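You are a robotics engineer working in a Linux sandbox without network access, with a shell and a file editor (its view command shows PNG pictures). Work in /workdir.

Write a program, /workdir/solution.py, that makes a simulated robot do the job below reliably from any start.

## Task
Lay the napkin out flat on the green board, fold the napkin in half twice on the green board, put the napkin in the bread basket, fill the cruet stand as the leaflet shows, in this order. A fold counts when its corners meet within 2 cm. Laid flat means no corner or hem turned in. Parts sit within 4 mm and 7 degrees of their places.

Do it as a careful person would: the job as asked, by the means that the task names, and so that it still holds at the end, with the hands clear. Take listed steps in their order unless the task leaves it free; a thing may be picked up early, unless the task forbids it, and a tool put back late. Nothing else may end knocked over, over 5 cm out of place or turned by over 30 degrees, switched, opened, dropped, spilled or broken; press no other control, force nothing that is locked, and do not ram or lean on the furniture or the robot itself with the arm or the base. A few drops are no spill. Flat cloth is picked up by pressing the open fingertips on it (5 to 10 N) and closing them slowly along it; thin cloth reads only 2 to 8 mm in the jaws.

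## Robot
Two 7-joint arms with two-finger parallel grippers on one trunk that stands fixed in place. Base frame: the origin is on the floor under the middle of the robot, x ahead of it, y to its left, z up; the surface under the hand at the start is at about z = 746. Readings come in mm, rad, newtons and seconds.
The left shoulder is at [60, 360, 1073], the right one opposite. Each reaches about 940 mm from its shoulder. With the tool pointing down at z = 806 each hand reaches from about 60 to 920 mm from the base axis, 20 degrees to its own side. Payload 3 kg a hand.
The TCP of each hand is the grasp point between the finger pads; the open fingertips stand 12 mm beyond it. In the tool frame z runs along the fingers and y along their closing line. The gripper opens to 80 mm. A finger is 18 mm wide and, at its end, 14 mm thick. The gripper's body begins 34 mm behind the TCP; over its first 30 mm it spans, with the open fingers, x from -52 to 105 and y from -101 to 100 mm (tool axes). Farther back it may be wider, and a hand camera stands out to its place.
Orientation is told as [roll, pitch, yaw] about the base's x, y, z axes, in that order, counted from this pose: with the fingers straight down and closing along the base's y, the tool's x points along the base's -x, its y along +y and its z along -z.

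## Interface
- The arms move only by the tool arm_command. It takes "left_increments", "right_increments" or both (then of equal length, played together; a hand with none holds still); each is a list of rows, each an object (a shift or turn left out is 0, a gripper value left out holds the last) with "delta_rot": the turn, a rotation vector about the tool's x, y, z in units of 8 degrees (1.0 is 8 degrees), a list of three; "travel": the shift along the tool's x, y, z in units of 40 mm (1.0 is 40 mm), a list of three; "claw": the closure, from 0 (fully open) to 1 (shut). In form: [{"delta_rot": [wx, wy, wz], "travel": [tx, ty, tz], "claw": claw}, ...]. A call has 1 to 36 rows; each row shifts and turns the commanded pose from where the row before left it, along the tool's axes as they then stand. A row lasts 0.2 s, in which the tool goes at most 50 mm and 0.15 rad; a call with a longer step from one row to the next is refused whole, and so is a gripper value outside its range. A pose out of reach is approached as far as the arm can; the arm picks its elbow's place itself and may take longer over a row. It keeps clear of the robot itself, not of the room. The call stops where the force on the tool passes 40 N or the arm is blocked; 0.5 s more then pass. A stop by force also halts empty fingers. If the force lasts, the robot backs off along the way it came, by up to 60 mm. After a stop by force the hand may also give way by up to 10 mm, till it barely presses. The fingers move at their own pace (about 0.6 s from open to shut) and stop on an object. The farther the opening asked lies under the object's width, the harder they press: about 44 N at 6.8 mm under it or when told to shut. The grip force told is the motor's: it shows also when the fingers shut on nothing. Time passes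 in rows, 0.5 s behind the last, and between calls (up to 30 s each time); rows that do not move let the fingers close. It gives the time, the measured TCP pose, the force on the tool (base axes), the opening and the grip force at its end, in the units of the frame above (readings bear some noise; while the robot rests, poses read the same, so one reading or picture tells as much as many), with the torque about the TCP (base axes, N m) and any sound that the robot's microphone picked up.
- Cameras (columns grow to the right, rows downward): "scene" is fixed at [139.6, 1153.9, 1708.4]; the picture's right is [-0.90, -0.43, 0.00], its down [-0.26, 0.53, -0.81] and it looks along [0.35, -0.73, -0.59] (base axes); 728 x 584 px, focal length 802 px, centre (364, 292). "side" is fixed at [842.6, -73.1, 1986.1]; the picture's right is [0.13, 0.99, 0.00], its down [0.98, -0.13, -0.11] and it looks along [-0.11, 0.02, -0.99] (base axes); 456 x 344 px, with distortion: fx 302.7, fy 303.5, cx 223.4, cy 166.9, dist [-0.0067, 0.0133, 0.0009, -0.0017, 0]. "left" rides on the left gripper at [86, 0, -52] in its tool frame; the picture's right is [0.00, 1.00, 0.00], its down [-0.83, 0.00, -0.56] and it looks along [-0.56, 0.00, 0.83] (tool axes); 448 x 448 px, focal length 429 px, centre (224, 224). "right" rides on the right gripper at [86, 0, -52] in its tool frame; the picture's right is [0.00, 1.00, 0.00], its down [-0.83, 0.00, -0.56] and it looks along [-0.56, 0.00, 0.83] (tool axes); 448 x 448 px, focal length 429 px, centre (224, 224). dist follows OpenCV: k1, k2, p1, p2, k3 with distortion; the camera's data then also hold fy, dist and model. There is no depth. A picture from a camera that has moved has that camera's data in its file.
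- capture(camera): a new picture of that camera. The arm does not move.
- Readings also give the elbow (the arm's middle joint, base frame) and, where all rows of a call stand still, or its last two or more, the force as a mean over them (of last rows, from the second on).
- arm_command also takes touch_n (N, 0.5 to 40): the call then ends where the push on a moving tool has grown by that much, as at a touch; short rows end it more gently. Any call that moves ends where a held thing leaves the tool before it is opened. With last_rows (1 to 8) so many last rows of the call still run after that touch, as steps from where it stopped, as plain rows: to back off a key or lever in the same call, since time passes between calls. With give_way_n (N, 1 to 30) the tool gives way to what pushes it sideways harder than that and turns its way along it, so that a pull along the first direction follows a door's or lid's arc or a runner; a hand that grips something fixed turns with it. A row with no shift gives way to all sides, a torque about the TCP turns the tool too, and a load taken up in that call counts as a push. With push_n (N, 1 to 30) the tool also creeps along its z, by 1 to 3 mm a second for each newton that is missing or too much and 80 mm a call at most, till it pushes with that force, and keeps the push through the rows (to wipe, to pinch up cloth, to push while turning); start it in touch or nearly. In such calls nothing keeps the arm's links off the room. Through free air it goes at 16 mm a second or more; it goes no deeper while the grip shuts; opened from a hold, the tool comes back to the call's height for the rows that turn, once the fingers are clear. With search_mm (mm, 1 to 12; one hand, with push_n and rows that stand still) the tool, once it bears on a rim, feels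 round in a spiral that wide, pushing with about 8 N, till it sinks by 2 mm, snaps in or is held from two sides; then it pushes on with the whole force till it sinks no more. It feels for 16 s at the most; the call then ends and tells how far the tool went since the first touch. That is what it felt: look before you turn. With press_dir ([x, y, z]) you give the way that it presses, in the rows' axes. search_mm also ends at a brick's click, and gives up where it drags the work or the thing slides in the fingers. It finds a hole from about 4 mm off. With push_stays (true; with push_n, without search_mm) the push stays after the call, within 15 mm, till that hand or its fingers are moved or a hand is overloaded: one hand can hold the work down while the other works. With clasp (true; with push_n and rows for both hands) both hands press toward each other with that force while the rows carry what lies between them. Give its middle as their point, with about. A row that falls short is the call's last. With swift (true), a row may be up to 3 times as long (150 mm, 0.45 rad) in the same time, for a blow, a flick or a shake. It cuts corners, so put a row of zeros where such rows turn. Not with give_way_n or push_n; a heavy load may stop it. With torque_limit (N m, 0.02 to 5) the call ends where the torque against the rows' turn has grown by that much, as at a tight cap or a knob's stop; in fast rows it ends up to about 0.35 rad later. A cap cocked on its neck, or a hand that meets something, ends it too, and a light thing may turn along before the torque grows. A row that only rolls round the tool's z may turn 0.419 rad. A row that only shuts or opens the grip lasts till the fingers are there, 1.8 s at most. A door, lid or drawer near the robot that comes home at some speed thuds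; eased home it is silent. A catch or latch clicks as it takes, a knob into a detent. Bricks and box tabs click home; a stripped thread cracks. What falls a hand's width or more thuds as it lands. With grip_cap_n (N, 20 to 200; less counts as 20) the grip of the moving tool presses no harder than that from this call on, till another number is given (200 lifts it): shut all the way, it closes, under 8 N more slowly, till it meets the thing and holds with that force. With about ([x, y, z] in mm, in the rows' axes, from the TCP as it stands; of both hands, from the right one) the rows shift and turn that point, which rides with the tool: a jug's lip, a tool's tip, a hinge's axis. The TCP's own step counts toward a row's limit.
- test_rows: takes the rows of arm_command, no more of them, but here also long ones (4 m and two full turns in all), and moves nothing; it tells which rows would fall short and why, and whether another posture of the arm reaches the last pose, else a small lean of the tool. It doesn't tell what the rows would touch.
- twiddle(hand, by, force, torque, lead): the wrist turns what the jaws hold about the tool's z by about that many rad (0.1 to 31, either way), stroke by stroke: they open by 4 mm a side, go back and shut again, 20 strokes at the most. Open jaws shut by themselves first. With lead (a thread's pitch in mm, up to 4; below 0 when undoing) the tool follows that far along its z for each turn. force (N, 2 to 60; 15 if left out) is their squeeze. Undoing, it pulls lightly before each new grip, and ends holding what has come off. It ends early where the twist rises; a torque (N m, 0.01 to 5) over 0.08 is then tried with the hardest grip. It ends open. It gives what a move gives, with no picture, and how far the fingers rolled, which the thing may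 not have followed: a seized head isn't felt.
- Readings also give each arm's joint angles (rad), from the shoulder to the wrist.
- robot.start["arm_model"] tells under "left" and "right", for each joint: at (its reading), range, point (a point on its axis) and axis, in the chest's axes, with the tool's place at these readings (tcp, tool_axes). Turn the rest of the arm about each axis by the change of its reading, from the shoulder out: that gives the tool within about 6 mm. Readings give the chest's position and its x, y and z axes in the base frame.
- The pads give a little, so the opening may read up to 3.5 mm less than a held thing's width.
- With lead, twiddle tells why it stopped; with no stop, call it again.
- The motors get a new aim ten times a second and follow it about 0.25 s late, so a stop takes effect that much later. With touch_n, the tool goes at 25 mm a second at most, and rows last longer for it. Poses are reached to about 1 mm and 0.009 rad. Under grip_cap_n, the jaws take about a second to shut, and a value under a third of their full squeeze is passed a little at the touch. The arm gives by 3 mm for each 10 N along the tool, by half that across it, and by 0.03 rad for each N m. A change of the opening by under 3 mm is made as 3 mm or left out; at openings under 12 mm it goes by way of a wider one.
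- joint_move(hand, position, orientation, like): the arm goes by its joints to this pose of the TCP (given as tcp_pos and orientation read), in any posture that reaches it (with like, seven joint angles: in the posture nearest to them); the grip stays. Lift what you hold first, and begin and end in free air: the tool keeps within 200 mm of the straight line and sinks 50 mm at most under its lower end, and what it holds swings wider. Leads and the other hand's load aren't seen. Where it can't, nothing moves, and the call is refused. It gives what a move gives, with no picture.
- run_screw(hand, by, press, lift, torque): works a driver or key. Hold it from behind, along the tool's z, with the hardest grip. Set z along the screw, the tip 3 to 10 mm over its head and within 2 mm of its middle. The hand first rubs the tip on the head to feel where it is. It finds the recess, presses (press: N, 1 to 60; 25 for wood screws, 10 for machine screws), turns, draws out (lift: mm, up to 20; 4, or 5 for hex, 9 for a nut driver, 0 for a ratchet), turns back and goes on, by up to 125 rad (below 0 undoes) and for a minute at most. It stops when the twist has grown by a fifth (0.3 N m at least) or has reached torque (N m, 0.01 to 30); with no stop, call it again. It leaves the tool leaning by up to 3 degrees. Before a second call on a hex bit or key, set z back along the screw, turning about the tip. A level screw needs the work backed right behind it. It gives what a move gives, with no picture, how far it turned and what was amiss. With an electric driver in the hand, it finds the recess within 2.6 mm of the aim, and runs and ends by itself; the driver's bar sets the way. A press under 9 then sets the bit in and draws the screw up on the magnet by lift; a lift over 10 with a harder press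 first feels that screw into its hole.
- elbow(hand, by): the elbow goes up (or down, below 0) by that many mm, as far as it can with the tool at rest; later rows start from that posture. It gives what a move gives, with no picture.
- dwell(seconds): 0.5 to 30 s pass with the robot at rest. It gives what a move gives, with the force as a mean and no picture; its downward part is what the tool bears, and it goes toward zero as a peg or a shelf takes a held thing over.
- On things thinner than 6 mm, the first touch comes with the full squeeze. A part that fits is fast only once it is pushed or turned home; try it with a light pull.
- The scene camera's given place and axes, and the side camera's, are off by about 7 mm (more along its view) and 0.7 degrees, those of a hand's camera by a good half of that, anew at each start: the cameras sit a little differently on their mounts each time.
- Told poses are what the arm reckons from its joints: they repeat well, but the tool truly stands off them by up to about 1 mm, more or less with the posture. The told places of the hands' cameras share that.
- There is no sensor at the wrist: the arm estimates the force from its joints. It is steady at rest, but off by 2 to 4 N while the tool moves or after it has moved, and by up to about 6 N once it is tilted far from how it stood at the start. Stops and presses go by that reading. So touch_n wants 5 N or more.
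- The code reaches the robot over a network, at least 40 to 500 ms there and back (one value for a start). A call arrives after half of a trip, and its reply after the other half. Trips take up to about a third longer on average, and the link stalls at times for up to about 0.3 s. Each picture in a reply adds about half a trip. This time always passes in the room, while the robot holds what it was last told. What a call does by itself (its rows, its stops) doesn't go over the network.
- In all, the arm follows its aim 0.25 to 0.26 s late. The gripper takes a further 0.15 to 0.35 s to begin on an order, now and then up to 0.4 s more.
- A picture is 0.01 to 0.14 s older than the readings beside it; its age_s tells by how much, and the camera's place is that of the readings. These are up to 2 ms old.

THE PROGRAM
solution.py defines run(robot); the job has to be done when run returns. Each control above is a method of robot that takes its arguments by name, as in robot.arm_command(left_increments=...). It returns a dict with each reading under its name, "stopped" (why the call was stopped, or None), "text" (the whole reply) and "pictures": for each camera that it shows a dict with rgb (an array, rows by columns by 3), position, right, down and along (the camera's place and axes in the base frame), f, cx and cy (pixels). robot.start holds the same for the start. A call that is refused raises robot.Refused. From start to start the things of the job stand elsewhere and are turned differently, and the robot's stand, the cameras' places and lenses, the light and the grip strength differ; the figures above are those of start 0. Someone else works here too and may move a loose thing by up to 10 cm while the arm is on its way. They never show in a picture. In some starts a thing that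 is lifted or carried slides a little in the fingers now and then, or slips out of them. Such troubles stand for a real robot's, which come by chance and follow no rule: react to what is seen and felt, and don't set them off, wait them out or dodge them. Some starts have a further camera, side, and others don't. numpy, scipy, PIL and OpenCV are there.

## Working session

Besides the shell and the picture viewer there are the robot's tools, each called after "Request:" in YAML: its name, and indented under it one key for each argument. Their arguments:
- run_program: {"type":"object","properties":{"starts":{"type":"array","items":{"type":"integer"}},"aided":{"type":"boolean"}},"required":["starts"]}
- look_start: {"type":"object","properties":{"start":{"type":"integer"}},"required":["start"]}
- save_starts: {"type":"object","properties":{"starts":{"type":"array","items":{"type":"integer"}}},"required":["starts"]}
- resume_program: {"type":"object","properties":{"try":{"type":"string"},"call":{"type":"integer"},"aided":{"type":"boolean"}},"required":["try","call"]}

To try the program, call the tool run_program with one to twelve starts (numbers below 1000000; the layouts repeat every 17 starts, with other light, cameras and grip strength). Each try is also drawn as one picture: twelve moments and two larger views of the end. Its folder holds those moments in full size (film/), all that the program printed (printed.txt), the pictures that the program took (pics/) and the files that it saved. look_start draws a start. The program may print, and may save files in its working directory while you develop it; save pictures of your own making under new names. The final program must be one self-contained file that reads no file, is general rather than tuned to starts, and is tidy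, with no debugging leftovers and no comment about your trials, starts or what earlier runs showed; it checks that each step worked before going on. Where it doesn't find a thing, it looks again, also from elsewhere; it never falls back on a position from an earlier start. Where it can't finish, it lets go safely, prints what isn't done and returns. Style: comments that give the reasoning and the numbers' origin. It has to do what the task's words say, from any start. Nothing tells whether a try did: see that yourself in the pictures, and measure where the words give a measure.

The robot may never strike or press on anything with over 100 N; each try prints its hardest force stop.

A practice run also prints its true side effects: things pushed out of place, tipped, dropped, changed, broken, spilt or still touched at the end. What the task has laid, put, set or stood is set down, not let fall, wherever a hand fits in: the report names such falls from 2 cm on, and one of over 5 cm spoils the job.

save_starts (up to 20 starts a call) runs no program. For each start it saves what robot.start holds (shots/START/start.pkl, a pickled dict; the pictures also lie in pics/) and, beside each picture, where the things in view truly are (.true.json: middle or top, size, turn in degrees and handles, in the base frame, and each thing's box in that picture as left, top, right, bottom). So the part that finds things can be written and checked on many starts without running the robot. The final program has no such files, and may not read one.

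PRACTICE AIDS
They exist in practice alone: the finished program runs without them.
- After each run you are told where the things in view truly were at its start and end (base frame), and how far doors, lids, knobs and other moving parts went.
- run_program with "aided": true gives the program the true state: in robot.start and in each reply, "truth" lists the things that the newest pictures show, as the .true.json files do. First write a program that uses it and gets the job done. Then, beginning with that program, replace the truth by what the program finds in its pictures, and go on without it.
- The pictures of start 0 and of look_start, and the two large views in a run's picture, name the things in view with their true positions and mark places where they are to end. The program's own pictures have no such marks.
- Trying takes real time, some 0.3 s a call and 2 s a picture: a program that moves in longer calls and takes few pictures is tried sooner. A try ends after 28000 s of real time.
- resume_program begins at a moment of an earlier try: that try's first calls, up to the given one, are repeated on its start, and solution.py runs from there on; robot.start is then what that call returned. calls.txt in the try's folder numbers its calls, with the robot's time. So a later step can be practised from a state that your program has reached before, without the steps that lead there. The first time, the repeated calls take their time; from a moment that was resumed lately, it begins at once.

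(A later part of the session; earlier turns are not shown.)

```bash
cd /workdir; cat src/e_survey.py src/f_napkin.py
```

```text
# ----------------------------------------------------------------------------- board, table and cameras

BOARD_HALF = np.array([205.0, 210.0])       # the board measures 410 by 420 mm
BASKET_Z = TABLE_Z + 5                      # the floor of the bread basket


def enclosing_block(xy, top):
    """The smallest rectangle round some points, with its first axis the one nearer to the base's x."""
    centre, _, angle = cv2.minAreaRect(np.asarray(xy, np.float32))
    block = Block(centre, wrap(angle, 90), (0, 0), top)
    block.half = np.abs(block.local(xy)).max(0)
    return block


def find_basket(view):
    """The bread basket, 245 mm square and 40 mm high, is much browner than the table. None if it is not in full view."""
    plan = Plan(view, view.locate(view.centre, TABLE_Z), 300, TABLE_Z + 38)
    smooth = cv2.blur(plan.rgb, (3, 3))
    logs = np.log(np.maximum(smooth, 0) + 12)
    brown = logs[..., 0] - logs[..., 2]
    table = np.percentile(brown[plan.seen & ~is_green(smooth)], 35)
    mask = (brown > table + 0.25) & (pinkness(smooth) < 0.1) & plan.seen
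    mask = largest(opened(ndimage.binary_fill_holes(closed(opened(mask, 2), 3)), 8))
    if mask.sum() < 200 ** 2:
        return None
    box = enclosing_block(plan.xy[mask], TABLE_Z + 42)
    return Basket(box.centre, box.yaw, box.half, box.top) if np.abs(box.half - 122).max() < 12 else None


def board_in(views, around, half):
    """The rectangle round the largest green patch that the views show together, or None."""
    plans = [Plan(view, around, half, BOARD_Z) for view in views]
    green = np.any([is_green(cv2.blur(plan.rgb, (5, 5))) & plan.seen for plan in plans], 0)
    green = largest(opened(closed(green, 3), 28))
    return enclosing_block(plans[0].xy[green], BOARD_Z) if green.sum() > 150 ** 2 else None


def board_edges(view, board):
    """Pixels where the green ends, searched across the four sides of the expected board."""
    offsets = np.arange(-16, 16.1, 0.5)
    found = []
    for axis, sign in itertools.product((0, 1), (1, -1)):
        local = np.zeros((60, len(offsets), 2))
        local[..., 1 - axis] = np.linspace(-0.94, 0.94, 60)[:, None] * board.half[1 - axis]
        local[..., axis] = sign * (board.half[axis] + offsets)
        points = on_level(board.world(local), BOARD_Z)
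        colours = view.colours(points)
        for line, colour, shown in zip(points, colours, view.shows(points).all(1)):
            green = ndimage.uniform_filter1d(colour[:, 1] - colour[:, 0], 3)
            inside, beyond = np.median(green[:10]), np.median(green[-10:])
            if shown and is_green(colour[:10].mean(0)) and -0.02 < redness(colour[-10:].mean(0)) < 0.2:
                last = np.nonzero(green > (inside + beyond) / 2)[0][-1]
                if last < len(green) - 1:
                    part = (green[last] - (inside + beyond) / 2) / (green[last] - green[last + 1])
                    found.append((*view.project(line[last] + part * (line[last + 1] - line[last])), axis, sign))
    return np.reshape(found, (-1, 4))


def calibrate(views, board):
    """Fit the board and both cameras' mounts to the board's edges, seen by each hand from several sides."""
    def unpack(x):
        return {"left": x[:6], "right": x[6:12]}, Block(x[12:14], x[14], x[15:17], BOARD_Z)

    def beyond(x):
        mounts, block = unpack(x)
        parts = []
        for (hand, view), points in zip(views, edges):
            view.correct(mounts[hand])
            axis, sign = points[:, 2].astype(int), points[:, 3]
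            # The outline is the board's rounded top edge, or its foot where the camera sees that side.
            parts.append(np.minimum(*[sign * block.local(view.locate(points[:, :2], z))[np.arange(len(axis)), axis]
                                      for z in (BOARD_Z - 1, TABLE_Z + 1)]) - block.half[axis])
        return np.concatenate(parts)

    def misfit(x):
        # The mounts are off by some 3 mm (more along the view) and 0.3 degrees. The 50 or so points of an edge
        # share the arm's error of about 0.7 mm, so together they count as one measurement. The board's size
        # tells how far away the cameras are, unless it is plainly another board.
        size = x[15:17] - BOARD_HALF
        return np.r_[x[:12] / np.tile([3, 3, 7, 0.3, 0.3, 0.3], 2), weights * beyond(x) / 0.7 / math.sqrt(50),
                     size / 0.5 * (np.abs(board.half - BOARD_HALF).max() < 8)]

    x = np.r_[np.zeros(12), board.centre, board.yaw, board.half]
    for spread in (10, 3, 2):
        edges = [board_edges(view, unpack(x)[1]) for _, view in views]
        weights = 1 / (1 + (beyond(x) / spread) ** 2)
        x = optimize.least_squares(misfit, x, x_scale="jac").x
    errors = np.abs(beyond(x))
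    if len(errors) < 400 or np.median(errors) > 1.5:
        raise GiveUp("the board's edges do not fit a rectangle")
    return unpack(x)


class Worker(Planner):
    """The arms with their cameras, and what they have found out about the table."""

    def __init__(self, robot):
        super().__init__(robot)
        self.mounts = {hand: np.zeros(6) for hand in HANDS}
        self.board = self.basket = None
        self.table_edge = -BOARD_HALF[0] - 40      # along the board's first axis

    def surface(self, xy):
        if self.basket and self.basket.covers(xy):
            return BASKET_Z
        return BOARD_Z if self.board.covers(xy) else TABLE_Z

    def picture(self, hand):
        """The hand camera's view, without what the other arm covers."""
        view = View(self.robot.capture(camera=hand)["pictures"][hand], self.mounts[hand], self.width(hand))
        other = other_hand(hand)
        body, wrist = hand_points(self.at(other), BODY), wrist_centres(other, self.at(other))
        ball = box_points((-60, 60), (-60, 60), (-60, 60), 120)
        for solid in (body[BODY[:, 2] > -125], np.vstack([body[BODY[:, 2] <= -125], wrist + ball]),
                      np.vstack([wrist + ball, self.now[other + "_elbow"] + ball])):
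            view.hide(solid)
        return view

    def look(self, hand, target, distance, yaw, slant=0.0):
        """A picture of a point, from as near to the wished side as the arm gets. Empty hands only."""
        wishes = sorted(itertools.product((0, 20, -20, 45, -45, 90, -90), (0, 8, 16, 24, -8, -16), (1, 0.9, 1.15)),
                        key=lambda w: abs(w[0]) / 3 + abs(w[1]) + 100 * abs(w[2] - 1))
        poses = np.array([camera_pose(target, distance * far, yaw + turn, slant + more) for turn, more, far in wishes])
        poses = poses[reach_left(hand, poses) > 15]
        for p in poses[self.clearance(poses, 80) > 20][:4]:
            if not self.go({hand: p}, 80) or self.clearance(self.at(hand), 80) > 20 > norm(self.at(hand)[:3] - p[:3]) / 3:
                return self.picture(hand)
        raise GiveUp(f"the {hand} hand finds no place to look from")

    def overview(self):
        """The whole board from straight above; yaw 180 holds the camera out beyond the hand."""
        self.go({"left": REST["left"]})
        return self.look("right", on_level(self.board.world((-15, 0)), BOARD_Z), 500, 180)

    def find_board(self):
        """Roughly from the first pictures, then from above, searching the table if need be."""
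        self.obstacles = [Block((700, 0), 0, (450, 900), 900)]
        views = [View(picture, opening=80 if name in HANDS else None) for name, picture in self.robot.start["pictures"].items()]
        guess = board_in(views, (600, 0), 550)
        self.go({"left": REST["left"]})
        for spot in ([guess.centre] if guess else []) + [(600, 0), (600, 300), (600, -300)]:
            for _ in range(3):
                guess = board_in([self.look("right", on_level(spot, BOARD_Z) - [15, 0, 0], 520, 180)], spot, 400)
                if guess is None:
                    break
                if norm(guess.centre - spot) < 25:
                    return guess
                spot = guess.centre
        raise GiveUp("no green board is to be seen")

    def survey(self):
        self.board = self.find_board()
        self.keep_to_board()
        views = []
        for hand, side in (("right", 1), ("left", -1)):
            for local, distance, yaw, slant in (((-15, 0), 500, 180, 0), ((0, 0), 480, 100, 15), ((0, 0), 520, 15, 25),
                                                ((-165, -165), 240, 45, 15), ((-165, -165), 240, 150, 0)):
                with contextlib.suppress(GiveUp):
                    views.append((hand, self.look(hand, on_level(self.board.world(local), BOARD_Z), distance, yaw * side, slant)))
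            self.go({hand: REST[hand]})
        self.mounts, self.board = calibrate(views, self.board)
        self.keep_to_board()

    def keep_to_board(self):
        """Until they are found, bottles (140 mm) may stand anywhere left of the board, and low things right of it."""
        board = self.board
        self.obstacles = [Block(board.world((0, board.half[1] + 400)), board.yaw, (600, 400), TABLE_Z + 145), Leaflet(board),
                          self.basket or Block(board.world((0, -board.half[1] - 400)), board.yaw, (600, 400), TABLE_Z + 70)]

    def locate_basket(self):
        spots = [self.basket.centre] if self.basket else []
        for spot in [*spots, *self.board.world([(250, -360), (150, -360), (250, -260), (250, -450), (0, -360), (100, 0)])]:
            with contextlib.suppress(GiveUp):
                if basket := find_basket(self.look("right", on_level(spot, TABLE_Z + 20), 500, 170)):
                    debug("basket", basket.centre, basket.yaw, basket.half)
                    self.basket = basket
                    return self.keep_to_board()
        raise GiveUp("the bread basket is not to be seen")

    def feel_table_edge(self):
        """Touch the table's front with the shut fingers; the outer one stands 14 mm before the TCP."""
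        def spot(u, z):
            return pose(self.board.world((u, -60)), z, self.board.yaw + 90)
        for start in (self.table_edge - 34, self.table_edge - 70):
            if self.go({"right": spot(start, TABLE_Z + 50)}, 0) or self.move({"right": spot(start, TABLE_Z + 2)}, 5, touch_n=8):
                self.move({"right": spot(start, TABLE_Z + 50)}, 15)
                continue
            touched = self.move({"right": spot(-self.board.half[0] - 20, TABLE_Z + 2)}, 3, touch_n=6)
            edge = self.board.local(self.at("right"))[0] + 14
            debug("edge", edge, self.force("right"), touched)
            self.move({"right": [spot(edge - 24, TABLE_Z + 2), spot(edge - 24, TABLE_Z + 60)]}, 15)
            if touched:
                self.table_edge = edge
                return
        raise GiveUp("the table's front edge is not to be felt")


# ----------------------------------------------------------------------------- seeing the napkin

SIDE = 334.0            # the napkin is a square of 22 checks ...
CHECK = 14.7
HEM_STRIPE = 5.0        # ... and a narrow stripe along each hem: red on one hem, white on the opposite one
TRUE_CORNER = 0.6       # corners of the napkin score 0.65 to 0.9, the ends of folds mostly under 0.55


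class Corner:
    """A tip of the cloth's outline with the two hems that leave it.

    `score` tells how much it looks like one of the napkin's own corners, `red` how many of its hems end in red."""

    def __init__(self, tip, hems, score=0.0, red=None):
        self.tip, self.hems, self.score, self.red = tip, hems, score, red
        self.inward = unit(hems[0] + hems[1])

    def neighbour_of(self, other):
        return self.red is not None and other.red is not None and abs(self.red - other.red) == 1


class Napkin:
    """The cloth as one picture from above shows it."""

    def __init__(self, view, board):
        self.plan = plan = Plan(view, view.locate(view.centre, BOARD_Z), 360, BOARD_Z + 1)
        self.pink = cv2.GaussianBlur(pinkness(plan.rgb), (0, 0), 0.8)
        on_board = board.covers(plan.xy, -4)
        # Left of the board stand red bottles. White checks are closed over where they look like the table.
        allowed = plan.seen & (board.local(plan.xy)[..., 1] < board.half[1] + 5)
        coloured = opened((self.pink > 0.14) & allowed, 1)
        plain = on_board & (self.pink > -0.25) & allowed
        cloth = opened(np.where(on_board, closed(plain, 2), closed(coloured | plain, 11)), 3)
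        labels, count = ndimage.label(cloth)
        reds = np.bincount(labels[cloth & (self.pink > 0.5)], minlength=count + 1)
        self.mask = ndimage.binary_fill_holes(labels == np.argmax(reds)) & (reds.max() > 300)
        self.area = float(self.mask.sum())
        self.in_view = ndimage.distance_transform_edt(plan.seen)
        self.cut = plan.xy[self.mask & (self.in_view < 4)]      # where the view ends before the cloth does
        if self.area:
            contour = max(cv2.findContours(self.mask.astype(np.uint8), cv2.RETR_EXTERNAL, cv2.CHAIN_APPROX_NONE)[0], key=len)
            self.outline = contour[:, 0] + plan.origin
            self.box = enclosing_block(self.outline, BOARD_Z)

    def tips(self):
        """The places where the outline turns sharply outward."""
        line = self.outline
        arms = [np.roll(line, k, 0) - line for k in (24, -24)]
        turn = np.degrees(np.arctan2(arms[0][:, 0] * arms[1][:, 1] - arms[0][:, 1] * arms[1][:, 0], (arms[0] * arms[1]).sum(1))) % 360
        turn = ndimage.gaussian_filter1d(turn, 2, mode="wrap")
        sharp = (turn == ndimage.minimum_filter1d(turn, 31, mode="wrap")) & (turn < 150)
        sharp &= self.plan.at(self.in_view, line) > 16
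        return [Corner(line[i], (unit(arms[0][i]), unit(arms[1][i]))) for i in np.nonzero(sharp)[0]]

    def quad(self):
        """Where lines fitted to the outline's four sides meet: far left, near left, near right and far right."""
        local, lines = self.box.local(self.outline) / self.box.half, []
        for axis, sign in ((1, 1), (0, -1), (1, -1), (0, 1)):
            side = self.outline[(sign * local[:, axis] > 0.6) & (np.abs(local[:, 1 - axis]) < 0.75)]
            if len(side) < 40:
                return self.box.corners()
            dx, dy, x, y = cv2.fitLine(side.astype(np.float32), cv2.DIST_HUBER, 0, 0.01, 0.01).ravel()
            lines.append((-dy, dx, y * dx - x * dy))
        lines = np.array(lines, float)
        return np.array([np.linalg.lstsq(lines[[i - 1, i], :2], lines[[i - 1, i], 2], rcond=None)[0] for i in range(4)])

    def quad_tips(self):
        """For a napkin that lies almost open: the outline's points nearest to the quad's corners."""
        ends = self.quad
        tips = [self.outline[np.argmin(np.linalg.norm(self.outline - end, axis=1))] for end in ends]
        return [Corner(tips[i], (unit(ends[i - 1] - ends[i]), unit(ends[i - 3] - ends[i]))) for i in range(4)]

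    def fit_corner(self, near):
        """Lay the checks of a corner, and the bare ground beside it, over a tip in all likely ways."""
        ticks = np.arange(-9.0, 48, 2.4)
        along = np.stack(np.meshgrid(ticks, ticks), -1).reshape(-1, 2)
        along = along[along.sum(1) < 72]
        inside = (along > 0).all(1)
        kinds = list(itertools.product((True, False), repeat=2))
        # Each hem's stripes run beside it, so they change along the other hem.
        odd = np.floor((along[:, ::-1] - HEM_STRIPE) / CHECK) % 2 == 1
        patterns = np.array([np.choose((odd == kind).sum(1), (0.05, 0.25, 1.0)) * inside for kind in kinds])
        patterns -= patterns.mean(1, keepdims=True)
        patterns /= np.linalg.norm(patterns, axis=1, keepdims=True)
        red, sides = np.clip(self.pink, 0, 0.9), np.where(inside, 0.5 / inside.sum(), -0.5 / (~inside).sum())
        tip, angles = near.tip, bearing(near.inward) + np.array([-45, 45])
        for shift, turn in ((3.0, 9.0), (1.5, 4.0), (0.7, 2.0)):
            tips = tip + shift * np.array(list(itertools.product(range(-4, 5), repeat=2)))
            pairs = angles + turn * np.array(list(itertools.product(range(-2, 3), repeat=2)))
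            hems = np.array([[heading(a), heading(b)] for a, b in pairs])
            pixels = np.clip((tips[:, None, None] + along @ hems - self.plan.origin).round().astype(int), 0, len(red) - 1)
            values = red[pixels[..., 1], pixels[..., 0]]
            values -= values.mean(-1, keepdims=True)
            match = values @ patterns.T / (np.linalg.norm(values, axis=-1, keepdims=True) + 0.1)
            outline = 2 * self.mask[pixels[..., 1], pixels[..., 0]] @ sides
            square = 1 - ((pairs[:, 1] - pairs[:, 0] - 90) / 60) ** 2
            scores = match * (np.maximum(outline, 0) * square)[..., None]
            i, j, k = np.unravel_index(np.argmax(scores), scores.shape)
            tip, angles = tips[i], pairs[j]
        if scores[i, j, k] < TRUE_CORNER or self.gap_to_outline(tip) > 9:
            return Corner(near.tip, near.hems, min(scores[i, j, k], TRUE_CORNER - 0.02))
        return Corner(tip, tuple(hems[j]), scores[i, j, k], sum(kinds[k]))

    def gap_to_outline(self, points):
        return np.linalg.norm(np.asarray(points)[..., None, :] - self.outline, axis=-1).min(-1)

    def sides(self):
        """The lengths of the quad's left, near, right and far side."""
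        return np.linalg.norm(self.quad - np.roll(self.quad, -1, 0), axis=1)

    def dents(self):
        """How far the outline stays from each of the quad's corners, and from its sides at the worst place."""
        along = np.linspace(self.quad, np.roll(self.quad, 1, 0), 12)[2:-2]
        return self.gap_to_outline(self.quad), self.gap_to_outline(along).max()

    def lies_open(self):
        """No hem is turned in, which would shorten two sides by at least a check."""
        return self.area > 0.94 * SIDE ** 2 and self.sides().min() > SIDE - 11 and self.dents()[1] < 12

    def hem_joins(self, a, b):
        """Whether the outline runs straight from one corner to the other, for about the length of a hem."""
        return (0.75 * SIDE < norm(a.tip - b.tip) < 1.05 * SIDE and
                self.gap_to_outline(np.linspace(a.tip, b.tip, 12)).max() < 28)

    def corners(self):
        found = []
        tips = self.quad_tips() if self.area > 0.75 * SIDE ** 2 and len(self.cut) < 200 else self.tips()
        for corner in sorted(map(self.fit_corner, tips), key=lambda c: -c.score):
            if all(norm(corner.tip - other.tip) > 15 for other in found):
                found.append(corner)
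        return found
```

```bash
cd /workdir; cat src/g_handle.py
```

```text
# ----------------------------------------------------------------------------- handling the napkin

PINCH_OPENING = 46.0    # a shorter span of flat cloth does not buckle: the fingers just slide over it
PINCH_OVERLAP = 15.0    # the outer fingertip (14 mm thick) stands wholly on the cloth
FINGERTIP = 13.5        # the TCP's height when the fingertips rest on one layer


def backed(p, distance):
    """The pose drawn back along its own fingers."""
    return p - np.r_[axes(p)[:, 2] * distance, 0, 0, 0]


def reaching(hand, p):
    """The pose, leaning as far as it takes to bring the wrist neither too far from the shoulder nor too near."""
    p = p.copy()
    while -999 < reach_left(hand, p) < 15 and norm(p[4:]) < 60:
        away = p[:2] - SHOULDER[hand][:2]
        p[4:] += 3 * unit(away) * (1 if norm(away) > 450 else -1)
    return p


def by_tip(xy, z, yaw, lean, way, opening):
    """The pose that has the end of one finger's pad at a point, with the other finger toward `way`."""
    p = pose((0, 0), 0, yaw, lean)
    _, across, along = axes(p).T
    p[:3] = np.r_[xy, z] + across * np.sign(across[:2] @ way) * opening / 2 - along * 12
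    return p


class Pinch:
    """Where and how a hand takes a corner: `inward` points from the outer finger to the inner one."""

    def __init__(self, corner, p, inward, opening, cost):
        self.corner, self.pose, self.inward, self.opening, self.cost = corner, p, inward, opening, cost

    def lifted(self):
        """The pose once the jaws have shut toward the inner finger and the corner is off the table."""
        return self.pose + np.r_[self.inward * self.opening / 2, 25, 0, 0, 0]

    def yaw_for(self, diagonal, turn=0.0):
        """The yaw that points the corner's diagonal along a bearing, once the cloth as a whole has turned."""
        return self.pose[3] + turn + wrap(diagonal - bearing(self.corner.inward) - turn)


class Cloth:
    """Seeing the napkin, taking it, letting it go, smoothing it and sliding it."""

    def __init__(self, worker):
        self.worker, self.board = worker, worker.board
        self.missed = []                                # the poses of the pinches that have just failed
        self.place = self.board.world((-80, -350))      # where to look for the napkin first

    def see(self):
        """The napkin from above, by a free hand. It is searched for if it is not where it was left."""
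        worker = self.worker
        hand = "left" if "right" in worker.held else "right"
        if not worker.held:
            worker.go({"left": REST["left"]})
        for spot in [self.place, *self.board.world([(0, 0), (-80, -350), (200, -360), (-200, -100), (200, 0)])]:
            napkin = None
            with contextlib.suppress(GiveUp):
                for _ in range(3):
                    # The fingers cover the picture's near corners, so the napkin is kept toward its far side.
                    napkin = Napkin(worker.look(hand, on_level(spot - (70, 0), BOARD_Z), 550, -180 * OUTWARD[hand]), self.board)
                    snap(napkin)
                    if napkin.area:
                        self.place = (napkin.outline.min(0) + napkin.outline.max(0)) / 2
                    if worker.held or not len(napkin.cut):
                        break
                    spot = self.place + 35 * unit(napkin.cut.mean(0) - self.place) * (norm(self.place - spot) < 45)
            if napkin and napkin.area:
                return napkin
            if worker.held:
                self.let_go(list(worker.held))
                return self.see()
        raise GiveUp("the napkin is not to be seen")

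    def feasible(self, hand, poses, opening):
        """Within reach, clear of the room, and not so far across that the forearm would bar the other arm."""
        good = (reach_left(hand, poses) > 10) & (poses[:, 1] * OUTWARD[hand] > -230)
        if good.any():
            good[good] = self.worker.clearance(poses[good], opening) > 6
        return good

    def uneven(self, xy, inward, opening):
        """The cost of a place where the two fingertips do not stand on one level."""
        tips = [xy + inward * (opening / 2 + reach) for reach in (0, 12)] + [xy - inward * (opening / 2 + 12)]
        if min(self.board.local(tip)[0] for tip in tips) < self.worker.table_edge + 3:
            return math.inf
        return 80 * (len({self.worker.surface(tip) for tip in tips}) > 1)

    def pinches(self, hand, corner):
        """All ways to pinch a corner, the best first: upright and along its diagonal. After a miss, open wider."""
        found, opening = [], PINCH_OPENING + 10 * any(norm(p[:2] - corner.tip) < 70 for p in self.missed)
        for slant, overlap in [(0, PINCH_OVERLAP / 2)] + [(slant, PINCH_OVERLAP) for slant in (0, 15, -15, 30, -30, 45, -45)]:
            inward = heading(bearing(corner.inward) + slant)
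            edge = corner.tip + heading(bearing(inward) - 90) * 20 * slant / 45
            xy = edge + inward * (overlap + opening / 2)
            cost = 0.5 * abs(slant) + 2 * (PINCH_OVERLAP - overlap) + self.uneven(xy, inward, opening)
            cost += sum(25 * (norm(p[:2] - xy) < 30) + 40 * (norm(p[:2] - xy) < 3) for p in self.missed)
            for half_turns, lean in itertools.product((-2, -1, 0, 1), (0, 8, -8, 16, -16, 24, -24, 32, -32)):
                yaw = wrap(bearing(inward) - 90, 180) + 180 * half_turns
                p = pose(xy, self.worker.surface(xy) + FINGERTIP + abs(lean) / 12, yaw, heading(yaw) * lean)
                found.append(Pinch(corner, p, inward, opening, cost + 1.5 * abs(lean)))
        good = self.feasible(hand, np.array([f.pose for f in found]), opening) & [f.cost < math.inf for f in found]
        return sorted(itertools.compress(found, good), key=lambda f: f.cost)

    def nearest_pose(self, hand, xy, z, yaw):
        """The cost and the pose at a point that comes nearest to upright with the wanted yaw."""
        leans = [(0, 0)] + [heading(a) * k for k in (11, 22, 33) for a in range(0, 360, 45)]
        for turns in ((0, 12, -12, 25, -25), (40, -40, 60, -60), (90, -90, 130, -130, 180, -180)):
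            found = [(0.5 * abs(turn) + norm(lean), pose(xy, z, yaw + turn, lean)) for turn in turns for lean in leans]
            good = self.feasible(hand, np.array([p for _, p in found]), PINCH_OPENING)
            if good.any():
                return min(itertools.compress(found, good), key=lambda f: f[0])
        return math.inf, None

    def press_on(self, poses, opening):
        """Set the fingertips on the cloth and let them settle evenly. A strong push would overshoot on its way in."""
        worker = self.worker
        stopped = (worker.go({h: backed(p, 60) for h, p in poses.items()}, opening) or
                   worker.move({h: backed(p, 3) for h, p in poses.items()}, 15) or
                   worker.grip(poses, [opening] * 9, push_n=6, give_way_n=1, grip_cap_n=20))
        if stopped:
            debug("press stopped", stopped[:70], poses)
            self.back_off(poses)
        return not stopped

    def back_off(self, hands):
        self.worker.move({h: backed(self.worker.aim[h], 55) for h in hands}, 20)

    def take(self, pinches, one_layer):
        """Close the pressed fingertips along the cloth. The tools follow, so that the inner fingers stay put."""
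        worker, rows = self.worker, {}
        if self.press_on({h: p.pose for h, p in pinches.items()}, max(p.opening for p in pinches.values())):
            for hand, pinch in pinches.items():
                follow = (axes(pinch.pose).T @ np.r_[pinch.inward, 0] * pinch.opening / 2 / 12 / 40).tolist()
                closing = [{"claw": 1 - w / 80, "travel": follow} for w in np.linspace(pinch.opening, 0, 13)[1:]]
                rows[hand] = [{}] * 2 + closing + [{"claw": 1.0}] * 2
            worker.send(rows, push_n=11)
            for hand in pinches:
                worker.resync(hand)
            worker.held.update(pinches)
            debug("take", max(p.opening for p in pinches.values()), 11, {h: (p.corner.tip, p.corner.score, p.pose, worker.width(h)) for h, p in pinches.items()})
            self.play([{h: raised(worker.aim[h], 25) for h in pinches}], 12)
            if len(worker.held) == 2 and one_layer:
                # One layer reads up to 2.6 mm in the jaws.
                self.release([hand for hand in pinches if worker.width(hand) > 2.75])
        self.missed += [p.pose for hand, p in pinches.items() if hand not in worker.held]

    def play(self, stations, step=30.0, **options):
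        """Move the holding hands through a list of poses. False if one was stopped or has lost the cloth."""
        worker = self.worker
        paths = {h: [station[h] for station in stations] for h in stations[0]}
        stopped = worker.move(paths, step, **options) if worker.passable(paths, 0) else "no clear way"
        lost = [hand for hand in worker.held if not 0.5 < worker.width(hand) < 25]
        for hand in lost:
            del worker.held[hand]
        if stopped or lost:
            debug("play", str(stopped)[:60], lost, {h: worker.at(h) for h in stations[0]})
        return not stopped and not lost

    def release(self, hands):
        """Set the fingertips down and open them so that the outer finger strokes the corner out again."""
        worker, rows, level = self.worker, {}, True
        if not hands:
            return
        worker.move({h: raised(worker.aim[h], BOARD_Z + FINGERTIP + 3 - worker.aim[h][2]) for h in hands}, 15)
        for hand in hands:
            pinch, p = worker.held.pop(hand), worker.aim[hand]
            inward = rotation(p[3] - pinch.pose[3]) @ pinch.inward
            level &= self.uneven(p[:2] - inward * pinch.opening / 2, inward, pinch.opening) == 0
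            follow = (axes(p).T @ np.r_[-inward, 0] * pinch.opening / 2 / 8 / 40).tolist()
            opening = [{"claw": 1 - w / 80, "travel": follow} for w in np.linspace(0, pinch.opening, 9)[1:]]
            rows[hand] = [{"claw": 1.0}] * 3 + opening + [{}] * 2
        # Across the board's edge a pressed fingertip would catch.
        worker.send(rows, **({"push_n": 4} if level else {}))
        for hand in hands:
            worker.resync(hand)
        self.back_off(hands)

    def let_go(self, hands):
        """Set the cloth down anyhow: straight below the hands if that is on the board, or else near its middle."""
        worker = self.worker
        if not hands:
            return
        below = all(self.board.covers(worker.aim[h][:2], -30) for h in hands)
        down = {h: reaching(h, pose(worker.aim[h][:2] if below else self.board.world((-60, OUTWARD[h] * 125 * (len(hands) - 1) - 50)),
                                    BOARD_Z + FINGERTIP + 12, worker.aim[h][3])) for h in hands}
        if worker.route(down, PINCH_OPENING) is None:
            down = {h: raised(worker.aim[h], min(0.0, BOARD_Z + 50 - worker.aim[h][2])) for h in hands}
        worker.go(down, step=25)
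        worker.grip(hands, [10, 20, 30, 40, 40])
        for hand in hands:
            del worker.held[hand]
        self.place = np.mean([worker.aim[h][:2] for h in hands], 0)
        worker.move({h: reaching(h, raised(worker.aim[h], 60)) for h in hands}, 20)

    def smooth(self, corner):
        """Turn a curled corner out. Tilted, the inner finger holds the cloth while the outer one opens over the flap."""
        worker, plans = self.worker, []
        heel, out = corner.tip + corner.inward * 44, -corner.inward
        for hand, half_turns, lean in itertools.product(HANDS, (-1, 0, 1), (0, 10, -10, 20, -20)):
            yaw = wrap(bearing(out) - 90, 180) + 180 * half_turns
            path = np.array([by_tip(heel, worker.surface(heel) + high + abs(lean) / 7, yaw, out * tilt + heading(yaw) * lean, out, opening + 28)
                             for high, tilt, opening in ((40, 14, 6), (6, 14, 6), (-0.5, 14, 6), (-0.5, 7, 22), (-0.5, 4, 28), (0, -3, 28))])
            if self.feasible(hand, path, 28).all():
                plans.append((2 * abs(lean) + abs(yaw + 45 * OUTWARD[hand]) / 10 + 10 * (hand == "left"), hand, path))
        debug("smooth", corner.tip, len(plans))
        if plans and self.uneven(heel + out * 28, corner.inward, 28) == 0:
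            _, hand, path = min(plans, key=lambda plan: plan[0])
            if not (worker.go({hand: path[0]}, 6) or worker.move({hand: path[1]}, 12) or
                    worker.move({hand: path[2:]}, 3.5, [6, 6, 22, 28, 28])):
                worker.wait(0.5)
            self.back_off([hand])

    def slide(self, spots, pivot, goal, turn, opening=80):
        """Press on the cloth at a spot for each hand and drag it, so that `pivot` comes to `goal` and it turns round that."""
        worker, tracks = self.worker, {}
        for hand, spot in spots.items():
            # Two hands keep their cameras outward; a single one ends with its fingers across the board.
            for yaw in (-90 * OUTWARD[hand],) if len(spots) == 2 else sorted((0, 180, 90), key=lambda y: abs(y - turn / 2 - 45) + 99 * (y == 90)):
                track = np.array([pose(pivot + (goal - pivot) * part + rotation(turn * part) @ (spot - pivot), BOARD_Z + FINGERTIP + 1,
                                       self.board.yaw + yaw + turn * (part - 1)) for part in np.linspace(0, 1, 7)])
                if hand not in tracks and self.feasible(hand, track, opening).all():
                    tracks[hand] = track
        debug("slide", pivot, goal, turn, list(tracks))
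        if len(tracks) < len(spots) or not self.press_on({h: track[0] for h, track in tracks.items()}, opening):
            return False
        stopped = worker.move({h: track[1:] - track[0] + worker.aim[h] for h, track in tracks.items()}, 12, push_n=8)
        self.back_off(spots)
        self.place = goal + rotation(turn) @ (self.place - pivot)
        return not stopped
```

```bash
cd /workdir; cat src/h_spread.py src/h_then_fold.py
```

```text
# ----------------------------------------------------------------------------- laying the napkin flat

GRIP_SPAN = SIDE - math.sqrt(2) * (PINCH_OPENING + PINCH_OVERLAP)   # between hands that hold the ends of a hem
ROUNDS = 14
CURLED, TURNED_IN = 11.0, 18.0      # how far a corner's outline stays back: up to 7 mm when flat, 22 mm standing upright


class Spreader(Cloth):
    """Hung from two neighbouring corners and dragged down over the board, the napkin lies flat.

    Hung from one point, its lowest tip is a corner. Hung from two opposite corners, it shows the others."""

    def trail(self, hand):
        """Let the cloth hang from one hand, draw it out across the board and keep hold of it."""
        worker, side, length = self.worker, OUTWARD[hand], math.sqrt(2) * SIDE - 25
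        yaw = worker.held[hand].yaw_for(self.board.yaw - 90 * side, worker.aim[hand][3] - worker.held[hand].pose[3])
        ends = []
        for u, v in itertools.product((-100, -50, 0), (120,) if hand == "left" else (-380, -330)):
            cost, p = self.nearest_pose(hand, self.board.world((u, v)), BOARD_Z + 30, yaw)
            cramped = max(0.0, 430 - norm(self.board.world((u, v)) - SHOULDER[hand][:2]))
            ends.append((cost + cramped / 2 + u / 10 + v / 10, u, v, p))
        _, u, v, last = min(ends, key=lambda end: end[0])
        if last is None:
            return self.let_go([hand])
        worker.go({other_hand(hand): REST[other_hand(hand)]})
        back = heading(self.board.yaw - 90 * side) * (1 if hand == "left" else (130 - v) / 520)
        stations = [reaching(hand, pose(self.place, BOARD_Z + length - 100, (worker.aim[hand][3] + last[3]) / 2))]
        back *= next((part for part in (1, 0.85, 0.7, 0.55) if
                      norm(reaching(hand, pose(last[:2] + back * 520 * part, BOARD_Z + length + 25, last[3]))[4:]) < 45), 0.4)
        stations += [reaching(hand, pose(last[:2] + back * far, BOARD_Z + high, last[3]))
                     for far, high in ((520, length + 25), (470, length - 25), (320, length - 120), (160, 160), (50, 50))]
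        debug("trail", hand, last)
        if self.play([{hand: p} for p in stations + [last]]):
            self.place = last[:2] + unit(back) * 250
            worker.lift_elbow(hand)
        elif hand in worker.held:
            self.let_go([hand])

    def ends(self, pinches, places, span, cloth_side):
        """Cost and poses at the end of a drag that leaves the cloth beyond the hands (1) or before them (-1)."""
        turn = wrap(self.board.yaw + 90 - bearing(places["left"] - places["right"]))
        cost, poses, cloth_side = 0.0, {}, 1 if span > SIDE else cloth_side
        for hand, pinch in pinches.items():
            side, grown_by = OUTWARD[hand], places.get(hand + " turned", 0.0)
            diagonal = self.board.yaw - side * (90 if span > SIDE else 90 - 45 * cloth_side)
            xy = self.board.world((-135 if cloth_side > 0 else 115, side * span / 2 - max(15, span / 2 - 105)))
            more, poses[hand] = self.nearest_pose(hand, xy, BOARD_Z + FINGERTIP + 5, pinch.yaw_for(diagonal, turn + grown_by))
            cost += more
        return cost if cost < math.inf and gap_between_arms(poses["left"], poses["right"]) > 5 else math.inf, poses

    def natural_side(self, pinches):
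        """The side on which the cloth must lie if the corners are to stay face up, judged by those that still lie."""
        worker = self.worker
        left, right = (worker.aim[h][:2] if h in worker.held else pinches[h].corner.tip for h in HANDS)
        lies = np.mean([p.corner.inward for h, p in pinches.items() if h not in worker.held], 0)
        return 1 if lies @ heading(bearing(left - right) - 90) > -0.3 else -1

    def plan_pair(self, corners):
        """The cost and the best pinches for two corners, given by hand. A hand that holds one keeps it."""
        worker = self.worker
        options = {h: [worker.held[h]] if h in worker.held else self.pinches(h, corners[h])[:10] for h in HANDS}
        places = {h: worker.aim[h][:2] if h in worker.held else corners[h].tip for h in HANDS}
        if abs(wrap(bearing(places["left"] - places["right"]) - 90)) > 115:
            return math.inf, None
        places.update({h + " turned": worker.aim[h][3] - worker.held[h].pose[3] for h in worker.held})
        plans = []
        for pair in sorted(itertools.product(options["left"], options["right"]), key=lambda pair: pair[0].cost + pair[1].cost):
            pinches = dict(zip(HANDS, pair))
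            start = {h: worker.aim[h] if h in worker.held else p.lifted() for h, p in pinches.items()}
            if len(plans) < 8 and gap_between_arms(*start.values()) > 10:
                side = self.natural_side(pinches)
                cost, last = self.ends(pinches, places, max(GRIP_SPAN, norm(start["left"][:2] - start["right"][:2])), side)
                plans.append((cost + pair[0].cost + pair[1].cost, pinches, start, last))
        for cost, pinches, start, last in sorted(plans, key=lambda plan: plan[0]):
            if cost < math.inf and worker.passable({h: [s[h] for s in self.swing(start, last)] for h in HANDS}, 0, start):
                return cost, pinches
        return math.inf, None

    def swing(self, start, last):
        """Stations that lift the cloth over the board, square to it, without drawing the hands apart."""
        span, line = norm(start["left"][:2] - start["right"][:2]), bearing(start["left"] - start["right"])
        slack = np.clip(span - GRIP_SPAN + 10, 0, 30)
        stations = []
        for part in np.linspace(0, 1, 7)[1:]:
            middle = (start["left"][:2] + start["right"][:2]) / 2 * (1 - part) + self.board.world((0, -30)) * part
            half = (span - slack * math.sqrt(part)) / 2 * heading(line + wrap(self.board.yaw + 90 - line) * part)
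            stations.append({h: reaching(h, pose(middle + OUTWARD[h] * half, p[2] + (BOARD_Z + 330 - p[2]) * math.sqrt(part),
                                                 p[3] + (last[h][3] - p[3]) * part, p[4:] * (1 - part))) for h, p in start.items()})
        return stations

    def stretch(self):
        """Draw the hands apart till the cloth between them is taut. Returns their distance."""
        worker, across = self.worker, heading(self.board.yaw + 90)
        for tries in range(4):
            span = norm(worker.at("left")[:2] - worker.at("right")[:2])
            pull = (worker.force("right") - worker.force("left"))[:2] @ across
            debug("span", span, pull, [worker.width(h) for h in HANDS])
            if len(worker.held) < 2 or span > 450 or tries and pull > 3.5:
                break
            self.play([{h: worker.aim[h] + np.r_[across * OUTWARD[h] * (460 - span) / 2, 0, 0, 0, 0] for h in HANDS}], 2.5, touch_n=5)
        return norm(worker.at("left")[:2] - worker.at("right")[:2])

    def spread(self, cloth_side):
        """Lift the cloth in both hands, feel how far apart they can go and drag it down. Returns that distance."""
        worker, board = self.worker, self.board
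        across, ahead = heading(board.yaw + 90), heading(board.yaw)
        pinches = dict(worker.held)
        places = {h: worker.aim[h][:2] for h in HANDS}
        places.update({h + " turned": worker.aim[h][3] - pinches[h].pose[3] for h in HANDS})
        cost, last = self.ends(pinches, places, max(norm(places["left"] - places["right"]), GRIP_SPAN), cloth_side)
        if cost == math.inf or not self.play(self.swing(worker.aim, last)):
            return None
        self.place = board.world((0, -30))
        for hand in HANDS:
            worker.lift_elbow(hand)
        span = self.stretch() - 10
        cost, last = self.ends(pinches, places, span, cloth_side)
        if len(worker.held) < 2 or cost == math.inf:
            return None
        cloth_side = 1 if span > SIDE else cloth_side
        stations = [{h: worker.aim[h] - np.r_[across * OUTWARD[h] * 5, 0, 0, 0, 0] for h in HANDS}]
        # The lower hem touches the board while the hands already move along it, so that it is drawn out and not tucked under.
        for u, high in ((185, 325), (160, 275), (70, 215), (-45, 60), (-100, 14)):
            stations.append({h: reaching(h, np.r_[p[:2] + ahead * (u * cloth_side - board.local(p)[0]), p[2] + high, p[3], p[4:] * (high < 20)])
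                             for h, p in last.items()})
        debug("lay", cloth_side, last)
        if not self.play(stations + [last], 25):
            return None
        self.place = (last["left"][:2] + last["right"][:2]) / 2 + ahead * cloth_side * (90 if span > SIDE else 125)
        return span

    def choose(self, napkin, trailed):
        """What to take next: two corners that are likely to be neighbours, or else the best single one."""
        worker, corners = self.worker, napkin.corners
        if worker.held:
            (holder, pinch), = worker.held.items()
            hand = other_hand(holder)

            def worth(corner):
                far = norm(corner.tip - worker.aim[holder][:2])
                fits = corner.neighbour_of(pinch.corner) if pinch.corner.red is not None else corner.red is not None
                return 500 * corner.score + 200 if (fits or not trailed) and 200 < far < SIDE else far
            for corner in sorted(corners, key=worth, reverse=True):
                _, pinches = self.plan_pair({hand: corner})
                if pinches:
                    return {hand: pinches[hand]}
            return None
        pairs = []
        for a, b in itertools.permutations(corners, 2):
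            joined = napkin.hem_joins(a, b) and (max(a.score, b.score) > TRUE_CORNER or napkin.area > 0.75 * SIDE ** 2)
            if joined or a.neighbour_of(b) and norm(a.tip - b.tip) < 1.05 * SIDE:
                cost, pinches = self.plan_pair({"left": a, "right": b})
                pairs.append((cost - 250 * (a.score + b.score) - 40 * joined, pinches))
        cost, pinches = min(pairs, key=lambda pair: pair[0], default=(0, None))
        if pinches:
            return pinches
        singles = []
        for corner, hand in itertools.product(corners, HANDS):
            for pinch in self.pinches(hand, corner)[:4]:
                yaw = pinch.yaw_for(-90 * OUTWARD[hand])
                cost = pinch.cost + abs(yaw + 45 * OUTWARD[hand]) / 5 - 300 * corner.score + 60 * (hand == "left")
                singles.append((cost, {hand: pinch}))
        return min(singles, key=lambda single: single[0], default=(0, None))[1]

    def open_further(self, napkin, trailed):
        """One more step toward flat. Returns whether the cloth now trails from one hand."""
        worker, before = self.worker, list(self.worker.held)
        pinches = self.choose(napkin, trailed) if len(self.missed) < 3 or not before else None
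        if pinches:
            side = self.natural_side(pinches | worker.held) if len(pinches | worker.held) == 2 else 1
            self.take(pinches, one_layer=not trailed and len(self.missed) < 3)
            if len(worker.held) < 2 and (before or len(pinches) == 2 or not worker.held):
                return trailed and bool(worker.held)
        elif trailed or not before:
            self.missed = []
            self.let_go(before)
            return False
        self.missed = []
        if len(worker.held) == 2:
            span = self.spread(side)
            if span:
                # Opposite corners leave a triangle: one hand keeps hold while the other goes for its tip.
                self.release(["right"] if span > SIDE else HANDS)
                for hand in worker.held:
                    worker.lift_elbow(hand)
                return False
            if len(worker.held) == 2:
                self.let_go(HANDS)
        for hand in list(worker.held):
            self.trail(hand)
        return bool(worker.held)

    def lay_flat(self):
        """Open the napkin, turn curled corners out and see that all of it lies on the board."""
        worker, board, trailed, smoothed = self.worker, self.board, False, 0
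        for _ in range(ROUNDS):
            napkin = self.see()
            snap(napkin, napkin.corners)
            debug("t", worker.now["time"], "area", napkin.area / SIDE ** 2, list(worker.held), [(c.score, c.red) for c in napkin.corners[:4]],
                  (napkin.sides(), napkin.dents()) if napkin.area > 0.8 * SIDE ** 2 else "")
            if not worker.held and napkin.lies_open():
                dents, middle, goal = napkin.dents()[0], napkin.quad.mean(0), board.world((-10, -15))
                if not board.covers(napkin.quad, 2).all() and norm(goal - middle) > 12:
                    self.slide({"right": middle + unit(goal - middle) * 70}, middle, goal, board.yaw - napkin.box.yaw)
                    continue
                if dents.max() > (CURLED, 14, math.inf)[smoothed]:
                    for corner in itertools.compress(napkin.quad_tips(), dents > CURLED):
                        self.smooth(corner)
                    smoothed += 1
                    continue
                if dents.max() < TURNED_IN and board.covers(napkin.quad, 8).all():
                    return napkin
            trailed, smoothed = self.open_further(napkin, trailed), 0
        self.let_go(list(worker.held))
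        raise GiveUp("the napkin does not lie flat")


# ----------------------------------------------------------------------------- folding and serving

HALF = 165.0            # a folded side: the fold itself takes up 2 mm
FOLD_PLAY = 8.5         # a layer that misses by 17 mm makes the outline longer by half of that
ATTEMPTS = 1


def is_folded(napkin, long_side):
    """Whether the outline is that of a napkin folded once (the long side is whole) or twice, with its layers in line."""
    sides, (corners, along) = napkin.sides(), napkin.dents()
    short, long = sorted((sides[::2], sides[1::2]), key=sum)
    debug("folded?", sides, corners, along, napkin.area / HALF / long_side)
    return (along < 12 and corners.max() < 26 and np.all(np.abs(short - HALF) < FOLD_PLAY) and
            np.all(np.abs(long - long_side - 2) < (FOLD_PLAY if long_side == HALF else 14)))


class Folder(Spreader):
    """A pinch from above leaves too long a tail for an exact fold. So the hem is slid a little over the table's
    front edge and taken by its faces, with all of its layers."""

    def on_edge(self, u, v):
        return self.board.world((self.worker.table_edge + u, v))

    def overhang(self, xy):
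        return self.worker.table_edge - self.board.local(xy)[..., 0]

    def scoop(self, spots, way):
        """Bring the near finger up under the overhanging cloth and close the far one on it. `spots` are the v's."""
        worker, yaws = self.worker, {h: bearing(way) - 90 * OUTWARD[h] for h in spots}

        def at(before, high, tilt, opening=79):
            return {h: by_tip(self.on_edge(-before, v), TABLE_Z + high, yaws[h], way * tilt, way, opening) for h, v in spots.items()}

        def along(*stations):
            return {h: [station[h] for station in stations] for h in spots}
        # The tilt keeps the far finger 7 mm and more above the cloth all the way.
        stopped = (worker.go(at(30, 30, 21), 79) or worker.move(along(at(30, -19, 21), at(7, -19, 21)), 10) or
                   worker.move(along(at(3, -9, 29), at(3, -2, 34), at(3, 6, 35)), 5) or
                   worker.move(at(3, 6, 35, 0), 4, [79, 0]) or worker.grip(spots, [0] * 4, grip_cap_n=20))
        debug("scoop", stopped, [worker.width(h) for h in spots])
        if not stopped and all(0.5 < worker.width(h) < 8 for h in spots):
            worker.held.update(dict.fromkeys(spots))
            return yaws
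        worker.move(along(at(3, 6, 35, 60), at(40, 6, 35, 60), at(40, 70, 35, 60)) if not stopped else
                    {h: backed(worker.aim[h], 70) for h in spots}, 10, 60 if not stopped else None)
        return None

    def fold_over(self, starts, ends):
        """Take the overhanging hem at a point for each hand, and lay it on the points opposite."""
        worker = self.worker
        way = unit(np.mean([ends[h] - starts[h] for h in starts], 0))
        yaws = self.scoop({h: self.board.local(xy)[1] for h, xy in starts.items()}, way)
        if yaws is None:
            return
        # What lies in the jaws reaches beyond the fingertips' place once it is let go.
        tails = {h: self.overhang(xy) - 4 for h, xy in starts.items()}
        lengths = {h: norm(ends[h] - starts[h]) for h in starts}

        def at(hand, distance, high, tilt, opening=0):
            xy = starts[hand] + (ends[hand] - starts[hand]) * distance / lengths[hand]
            return by_tip(xy, BOARD_Z + high, yaws[hand], way * tilt, way, opening)

        def arc(hand, angle, slack, tilt):
            """On a bow round the fold line, a little inside the cloth's length so that the lower half stays put."""
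            along, high = heading(angle) * (lengths[hand] / 2 - tails[hand] - 6) * (1 - slack)
            return at(hand, lengths[hand] / 2 + 6 - along, 10 + high, tilt)
        bow = ((15, 0, 35), (35, 0.03, 30), (60, 0.05, 20), (85, 0.07, 10), (110, 0.12, 0), (135, 0.14, -5), (155, 0.1, -10))
        if (self.play([{h: arc(h, *station) for h in starts} for station in bow], 18) and
                self.play([{h: at(h, lengths[h] - tails[h] - 1, 14, -10) for h in starts}], 8)):
            worker.move({h: at(h, lengths[h] - tails[h] - 1, 14, -5, 50) for h in starts}, 5, [0, 50])
            worker.grip(starts, [50] * 2)
            worker.held.clear()
            worker.move({h: raised(worker.aim[h], 50) for h in starts}, 20)
        self.let_go(list(worker.held))
        self.place = np.mean([ends[h] * 0.75 + starts[h] * 0.25 for h in starts], 0)

    def fold_once(self, napkin):
        """Fold the flat napkin's near half onto its far half. Returns the strip, or None if it must be laid flat anew."""
        for _ in range(8):
            far_left, near_left, near_right, far_right = napkin.quad
            hem, turn = (near_left + near_right) / 2, wrap(self.board.yaw + 90 - bearing(near_left - near_right))
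            if np.all(np.abs(self.overhang(napkin.quad[1:3]) - 19) < 5.5) and abs(self.board.local(hem)[1] + 37) < 8:
                parts = {"left": 0.12, "right": 0.9}
                self.fold_over({h: near_left + (near_right - near_left) * part for h, part in parts.items()},
                               {h: far_left + (far_right - far_left) * part for h, part in parts.items()})
            else:
                spots = {h: hem + rotation(self.board.yaw - turn) @ (95, 115 * OUTWARD[h]) for h in HANDS}
                if not self.slide(spots, hem, self.on_edge(-19, -37), turn, opening=0):
                    return None
            napkin = self.see()
            if is_folded(napkin, SIDE):
                return napkin
            if not napkin.lies_open():
                return None
        return None

    def fold_again(self, strip):
        """Turn the strip's open side to the left and fold its near half over. Returns the packet, or None."""
        for _ in range(8):
            # The open side is the long one that faces away from the robot or, once turned, to the left.
            first = max(np.argsort(strip.sides())[2:], key=lambda i: (strip.quad[i] + strip.quad[i - 3]) @ heading(self.board.yaw + 45))
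            far_open, near_open, near_shut, far_shut = np.roll(strip.quad, -first, 0)
            end, way = (near_open + near_shut) / 2, unit(far_open + far_shut - near_open - near_shut)
            turn = wrap(self.board.yaw - bearing(way))
            if abs(turn) < 4 and abs(self.overhang(near_open * 0.75 + near_shut * 0.25) - 20) < 5 and abs(self.board.local(end)[1] + 50) < 40:
                # The open side's two layers can part, so the hand holds them a quarter of the way in.
                self.fold_over({"right": near_open * 0.76 + near_shut * 0.24}, {"right": far_open * 0.76 + far_shut * 0.24})
            elif not self.slide({"right": strip.quad.mean(0)}, strip.quad.mean(0),
                                self.on_edge(norm(end - strip.quad.mean(0)) - 20, -50), turn * 1.03):
                return None
            strip = self.see()
            if is_folded(strip, HALF):
                return strip
            if not is_folded(strip, SIDE):
                return None
        return None

    def lower_into_basket(self, length, reach):
        """The packet hangs `length` below the fingertips; laid along a diagonal, its tip lies `reach` beyond the middle."""
        worker, basket, plans = self.worker, self.worker.basket, []
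        stations = ((reach - 35, length + 55, 35), (reach - 35, length - 5, 35), (reach - 60, length - 30, 35),
                    (reach - 0.55 * length, 0.62 * length, 30), (reach - 0.85 * length, 0.27 * length, 18), (reach - length + 3, 16, 10))
        for quarter in range(-2, 2):
            way, yaw = heading(basket.yaw + 45 + 90 * quarter), basket.yaw + 135 + 90 * quarter
            leans = [reaching("right", by_tip(basket.centre + way * far, BASKET_Z + high, yaw, way * tilt, way, 0))[4:] for far, high, tilt in stations]
            path = [by_tip(basket.centre + way * far, BASKET_Z + high, yaw, lean, way, 0) for (far, high, _), lean in zip(stations, leans)]
            path.append(by_tip(basket.centre + way * (reach - length - 10), BASKET_Z + 16, yaw, leans[-1] - way * 2, way, 34))
            if reach_left("right", np.array(path)).min() > 4 and worker.clearance(np.array(path), 0).min() > 4:
                plans.append((sum(map(norm, leans)) + abs(yaw - 90) / 10, path))
        debug("basket plans", [plan[0] for plan in plans])
        if not plans:
            raise GiveUp("the hand does not reach into the bread basket")
        over, *down, opened_up = min(plans, key=lambda plan: plan[0])[1]
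        if self.play([{"right": over}], 25) and self.play([{"right": p} for p in down], 13):
            worker.move({"right": opened_up}, 4, [0, 34])
            worker.grip(["right"], [34] * 3)
            worker.held.clear()
            worker.move({"right": reaching("right", raised(worker.aim["right"], 70))}, 15)
        self.place = worker.aim["right"][:2]

    def serve(self, packet):
        """Take the packet by the corner where its four layers end, and lay it in the basket. True once it is seen there."""
        worker, loose = self.worker, heading(self.board.yaw + 45)
        for _ in range(8):
            middle = packet.quad.mean(0)
            tip = max(packet.quad, key=lambda corner: (corner - middle) @ loose)
            turn, reach, loose = wrap(self.board.yaw + 180 - bearing(tip - middle)), norm(tip - middle), -heading(self.board.yaw)
            if abs(turn) < 7 and abs(self.overhang(tip) - 32) < 6:
                v, length, way = self.board.local(tip)[1], 2 * reach - self.overhang(tip) + 4, heading(self.board.yaw)
                if yaws := self.scoop({"right": v}, way):
                    lift = [{"right": by_tip(self.on_edge(u, v), BOARD_Z + high, yaws["right"], way * tilt, way, 0)}
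                            for u, high, tilt in ((5, 44, 35), (50, 134, 25), (110, length + 55, 15))]
                    if self.play(lift, 20):
                        self.lower_into_basket(length, reach)
                    self.let_go(list(worker.held))
            else:
                if not self.slide({"right": middle}, middle, self.on_edge(reach - 32, -60), turn * 1.02):
                    return False
                worker.locate_basket()
            packet = self.see()
            debug("in basket", worker.basket.local(packet.quad), packet.sides())
            if worker.basket.covers(packet.outline, -4).all():
                return packet.sides().min() > HALF - 25 and packet.sides().max() < HALF + 20
            if not is_folded(packet, HALF):
                return False
        return False

    def fold_and_serve(self):
        """Whatever slips or misses its mark, the napkin is laid flat again and the steps are made anew."""
        for _ in range(ATTEMPTS):
            strip = self.fold_once(self.lay_flat())
            packet = strip and self.fold_again(strip)
            if packet and self.serve(packet):
                return
        raise GiveUp("the napkin does not lie folded in the basket")
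```

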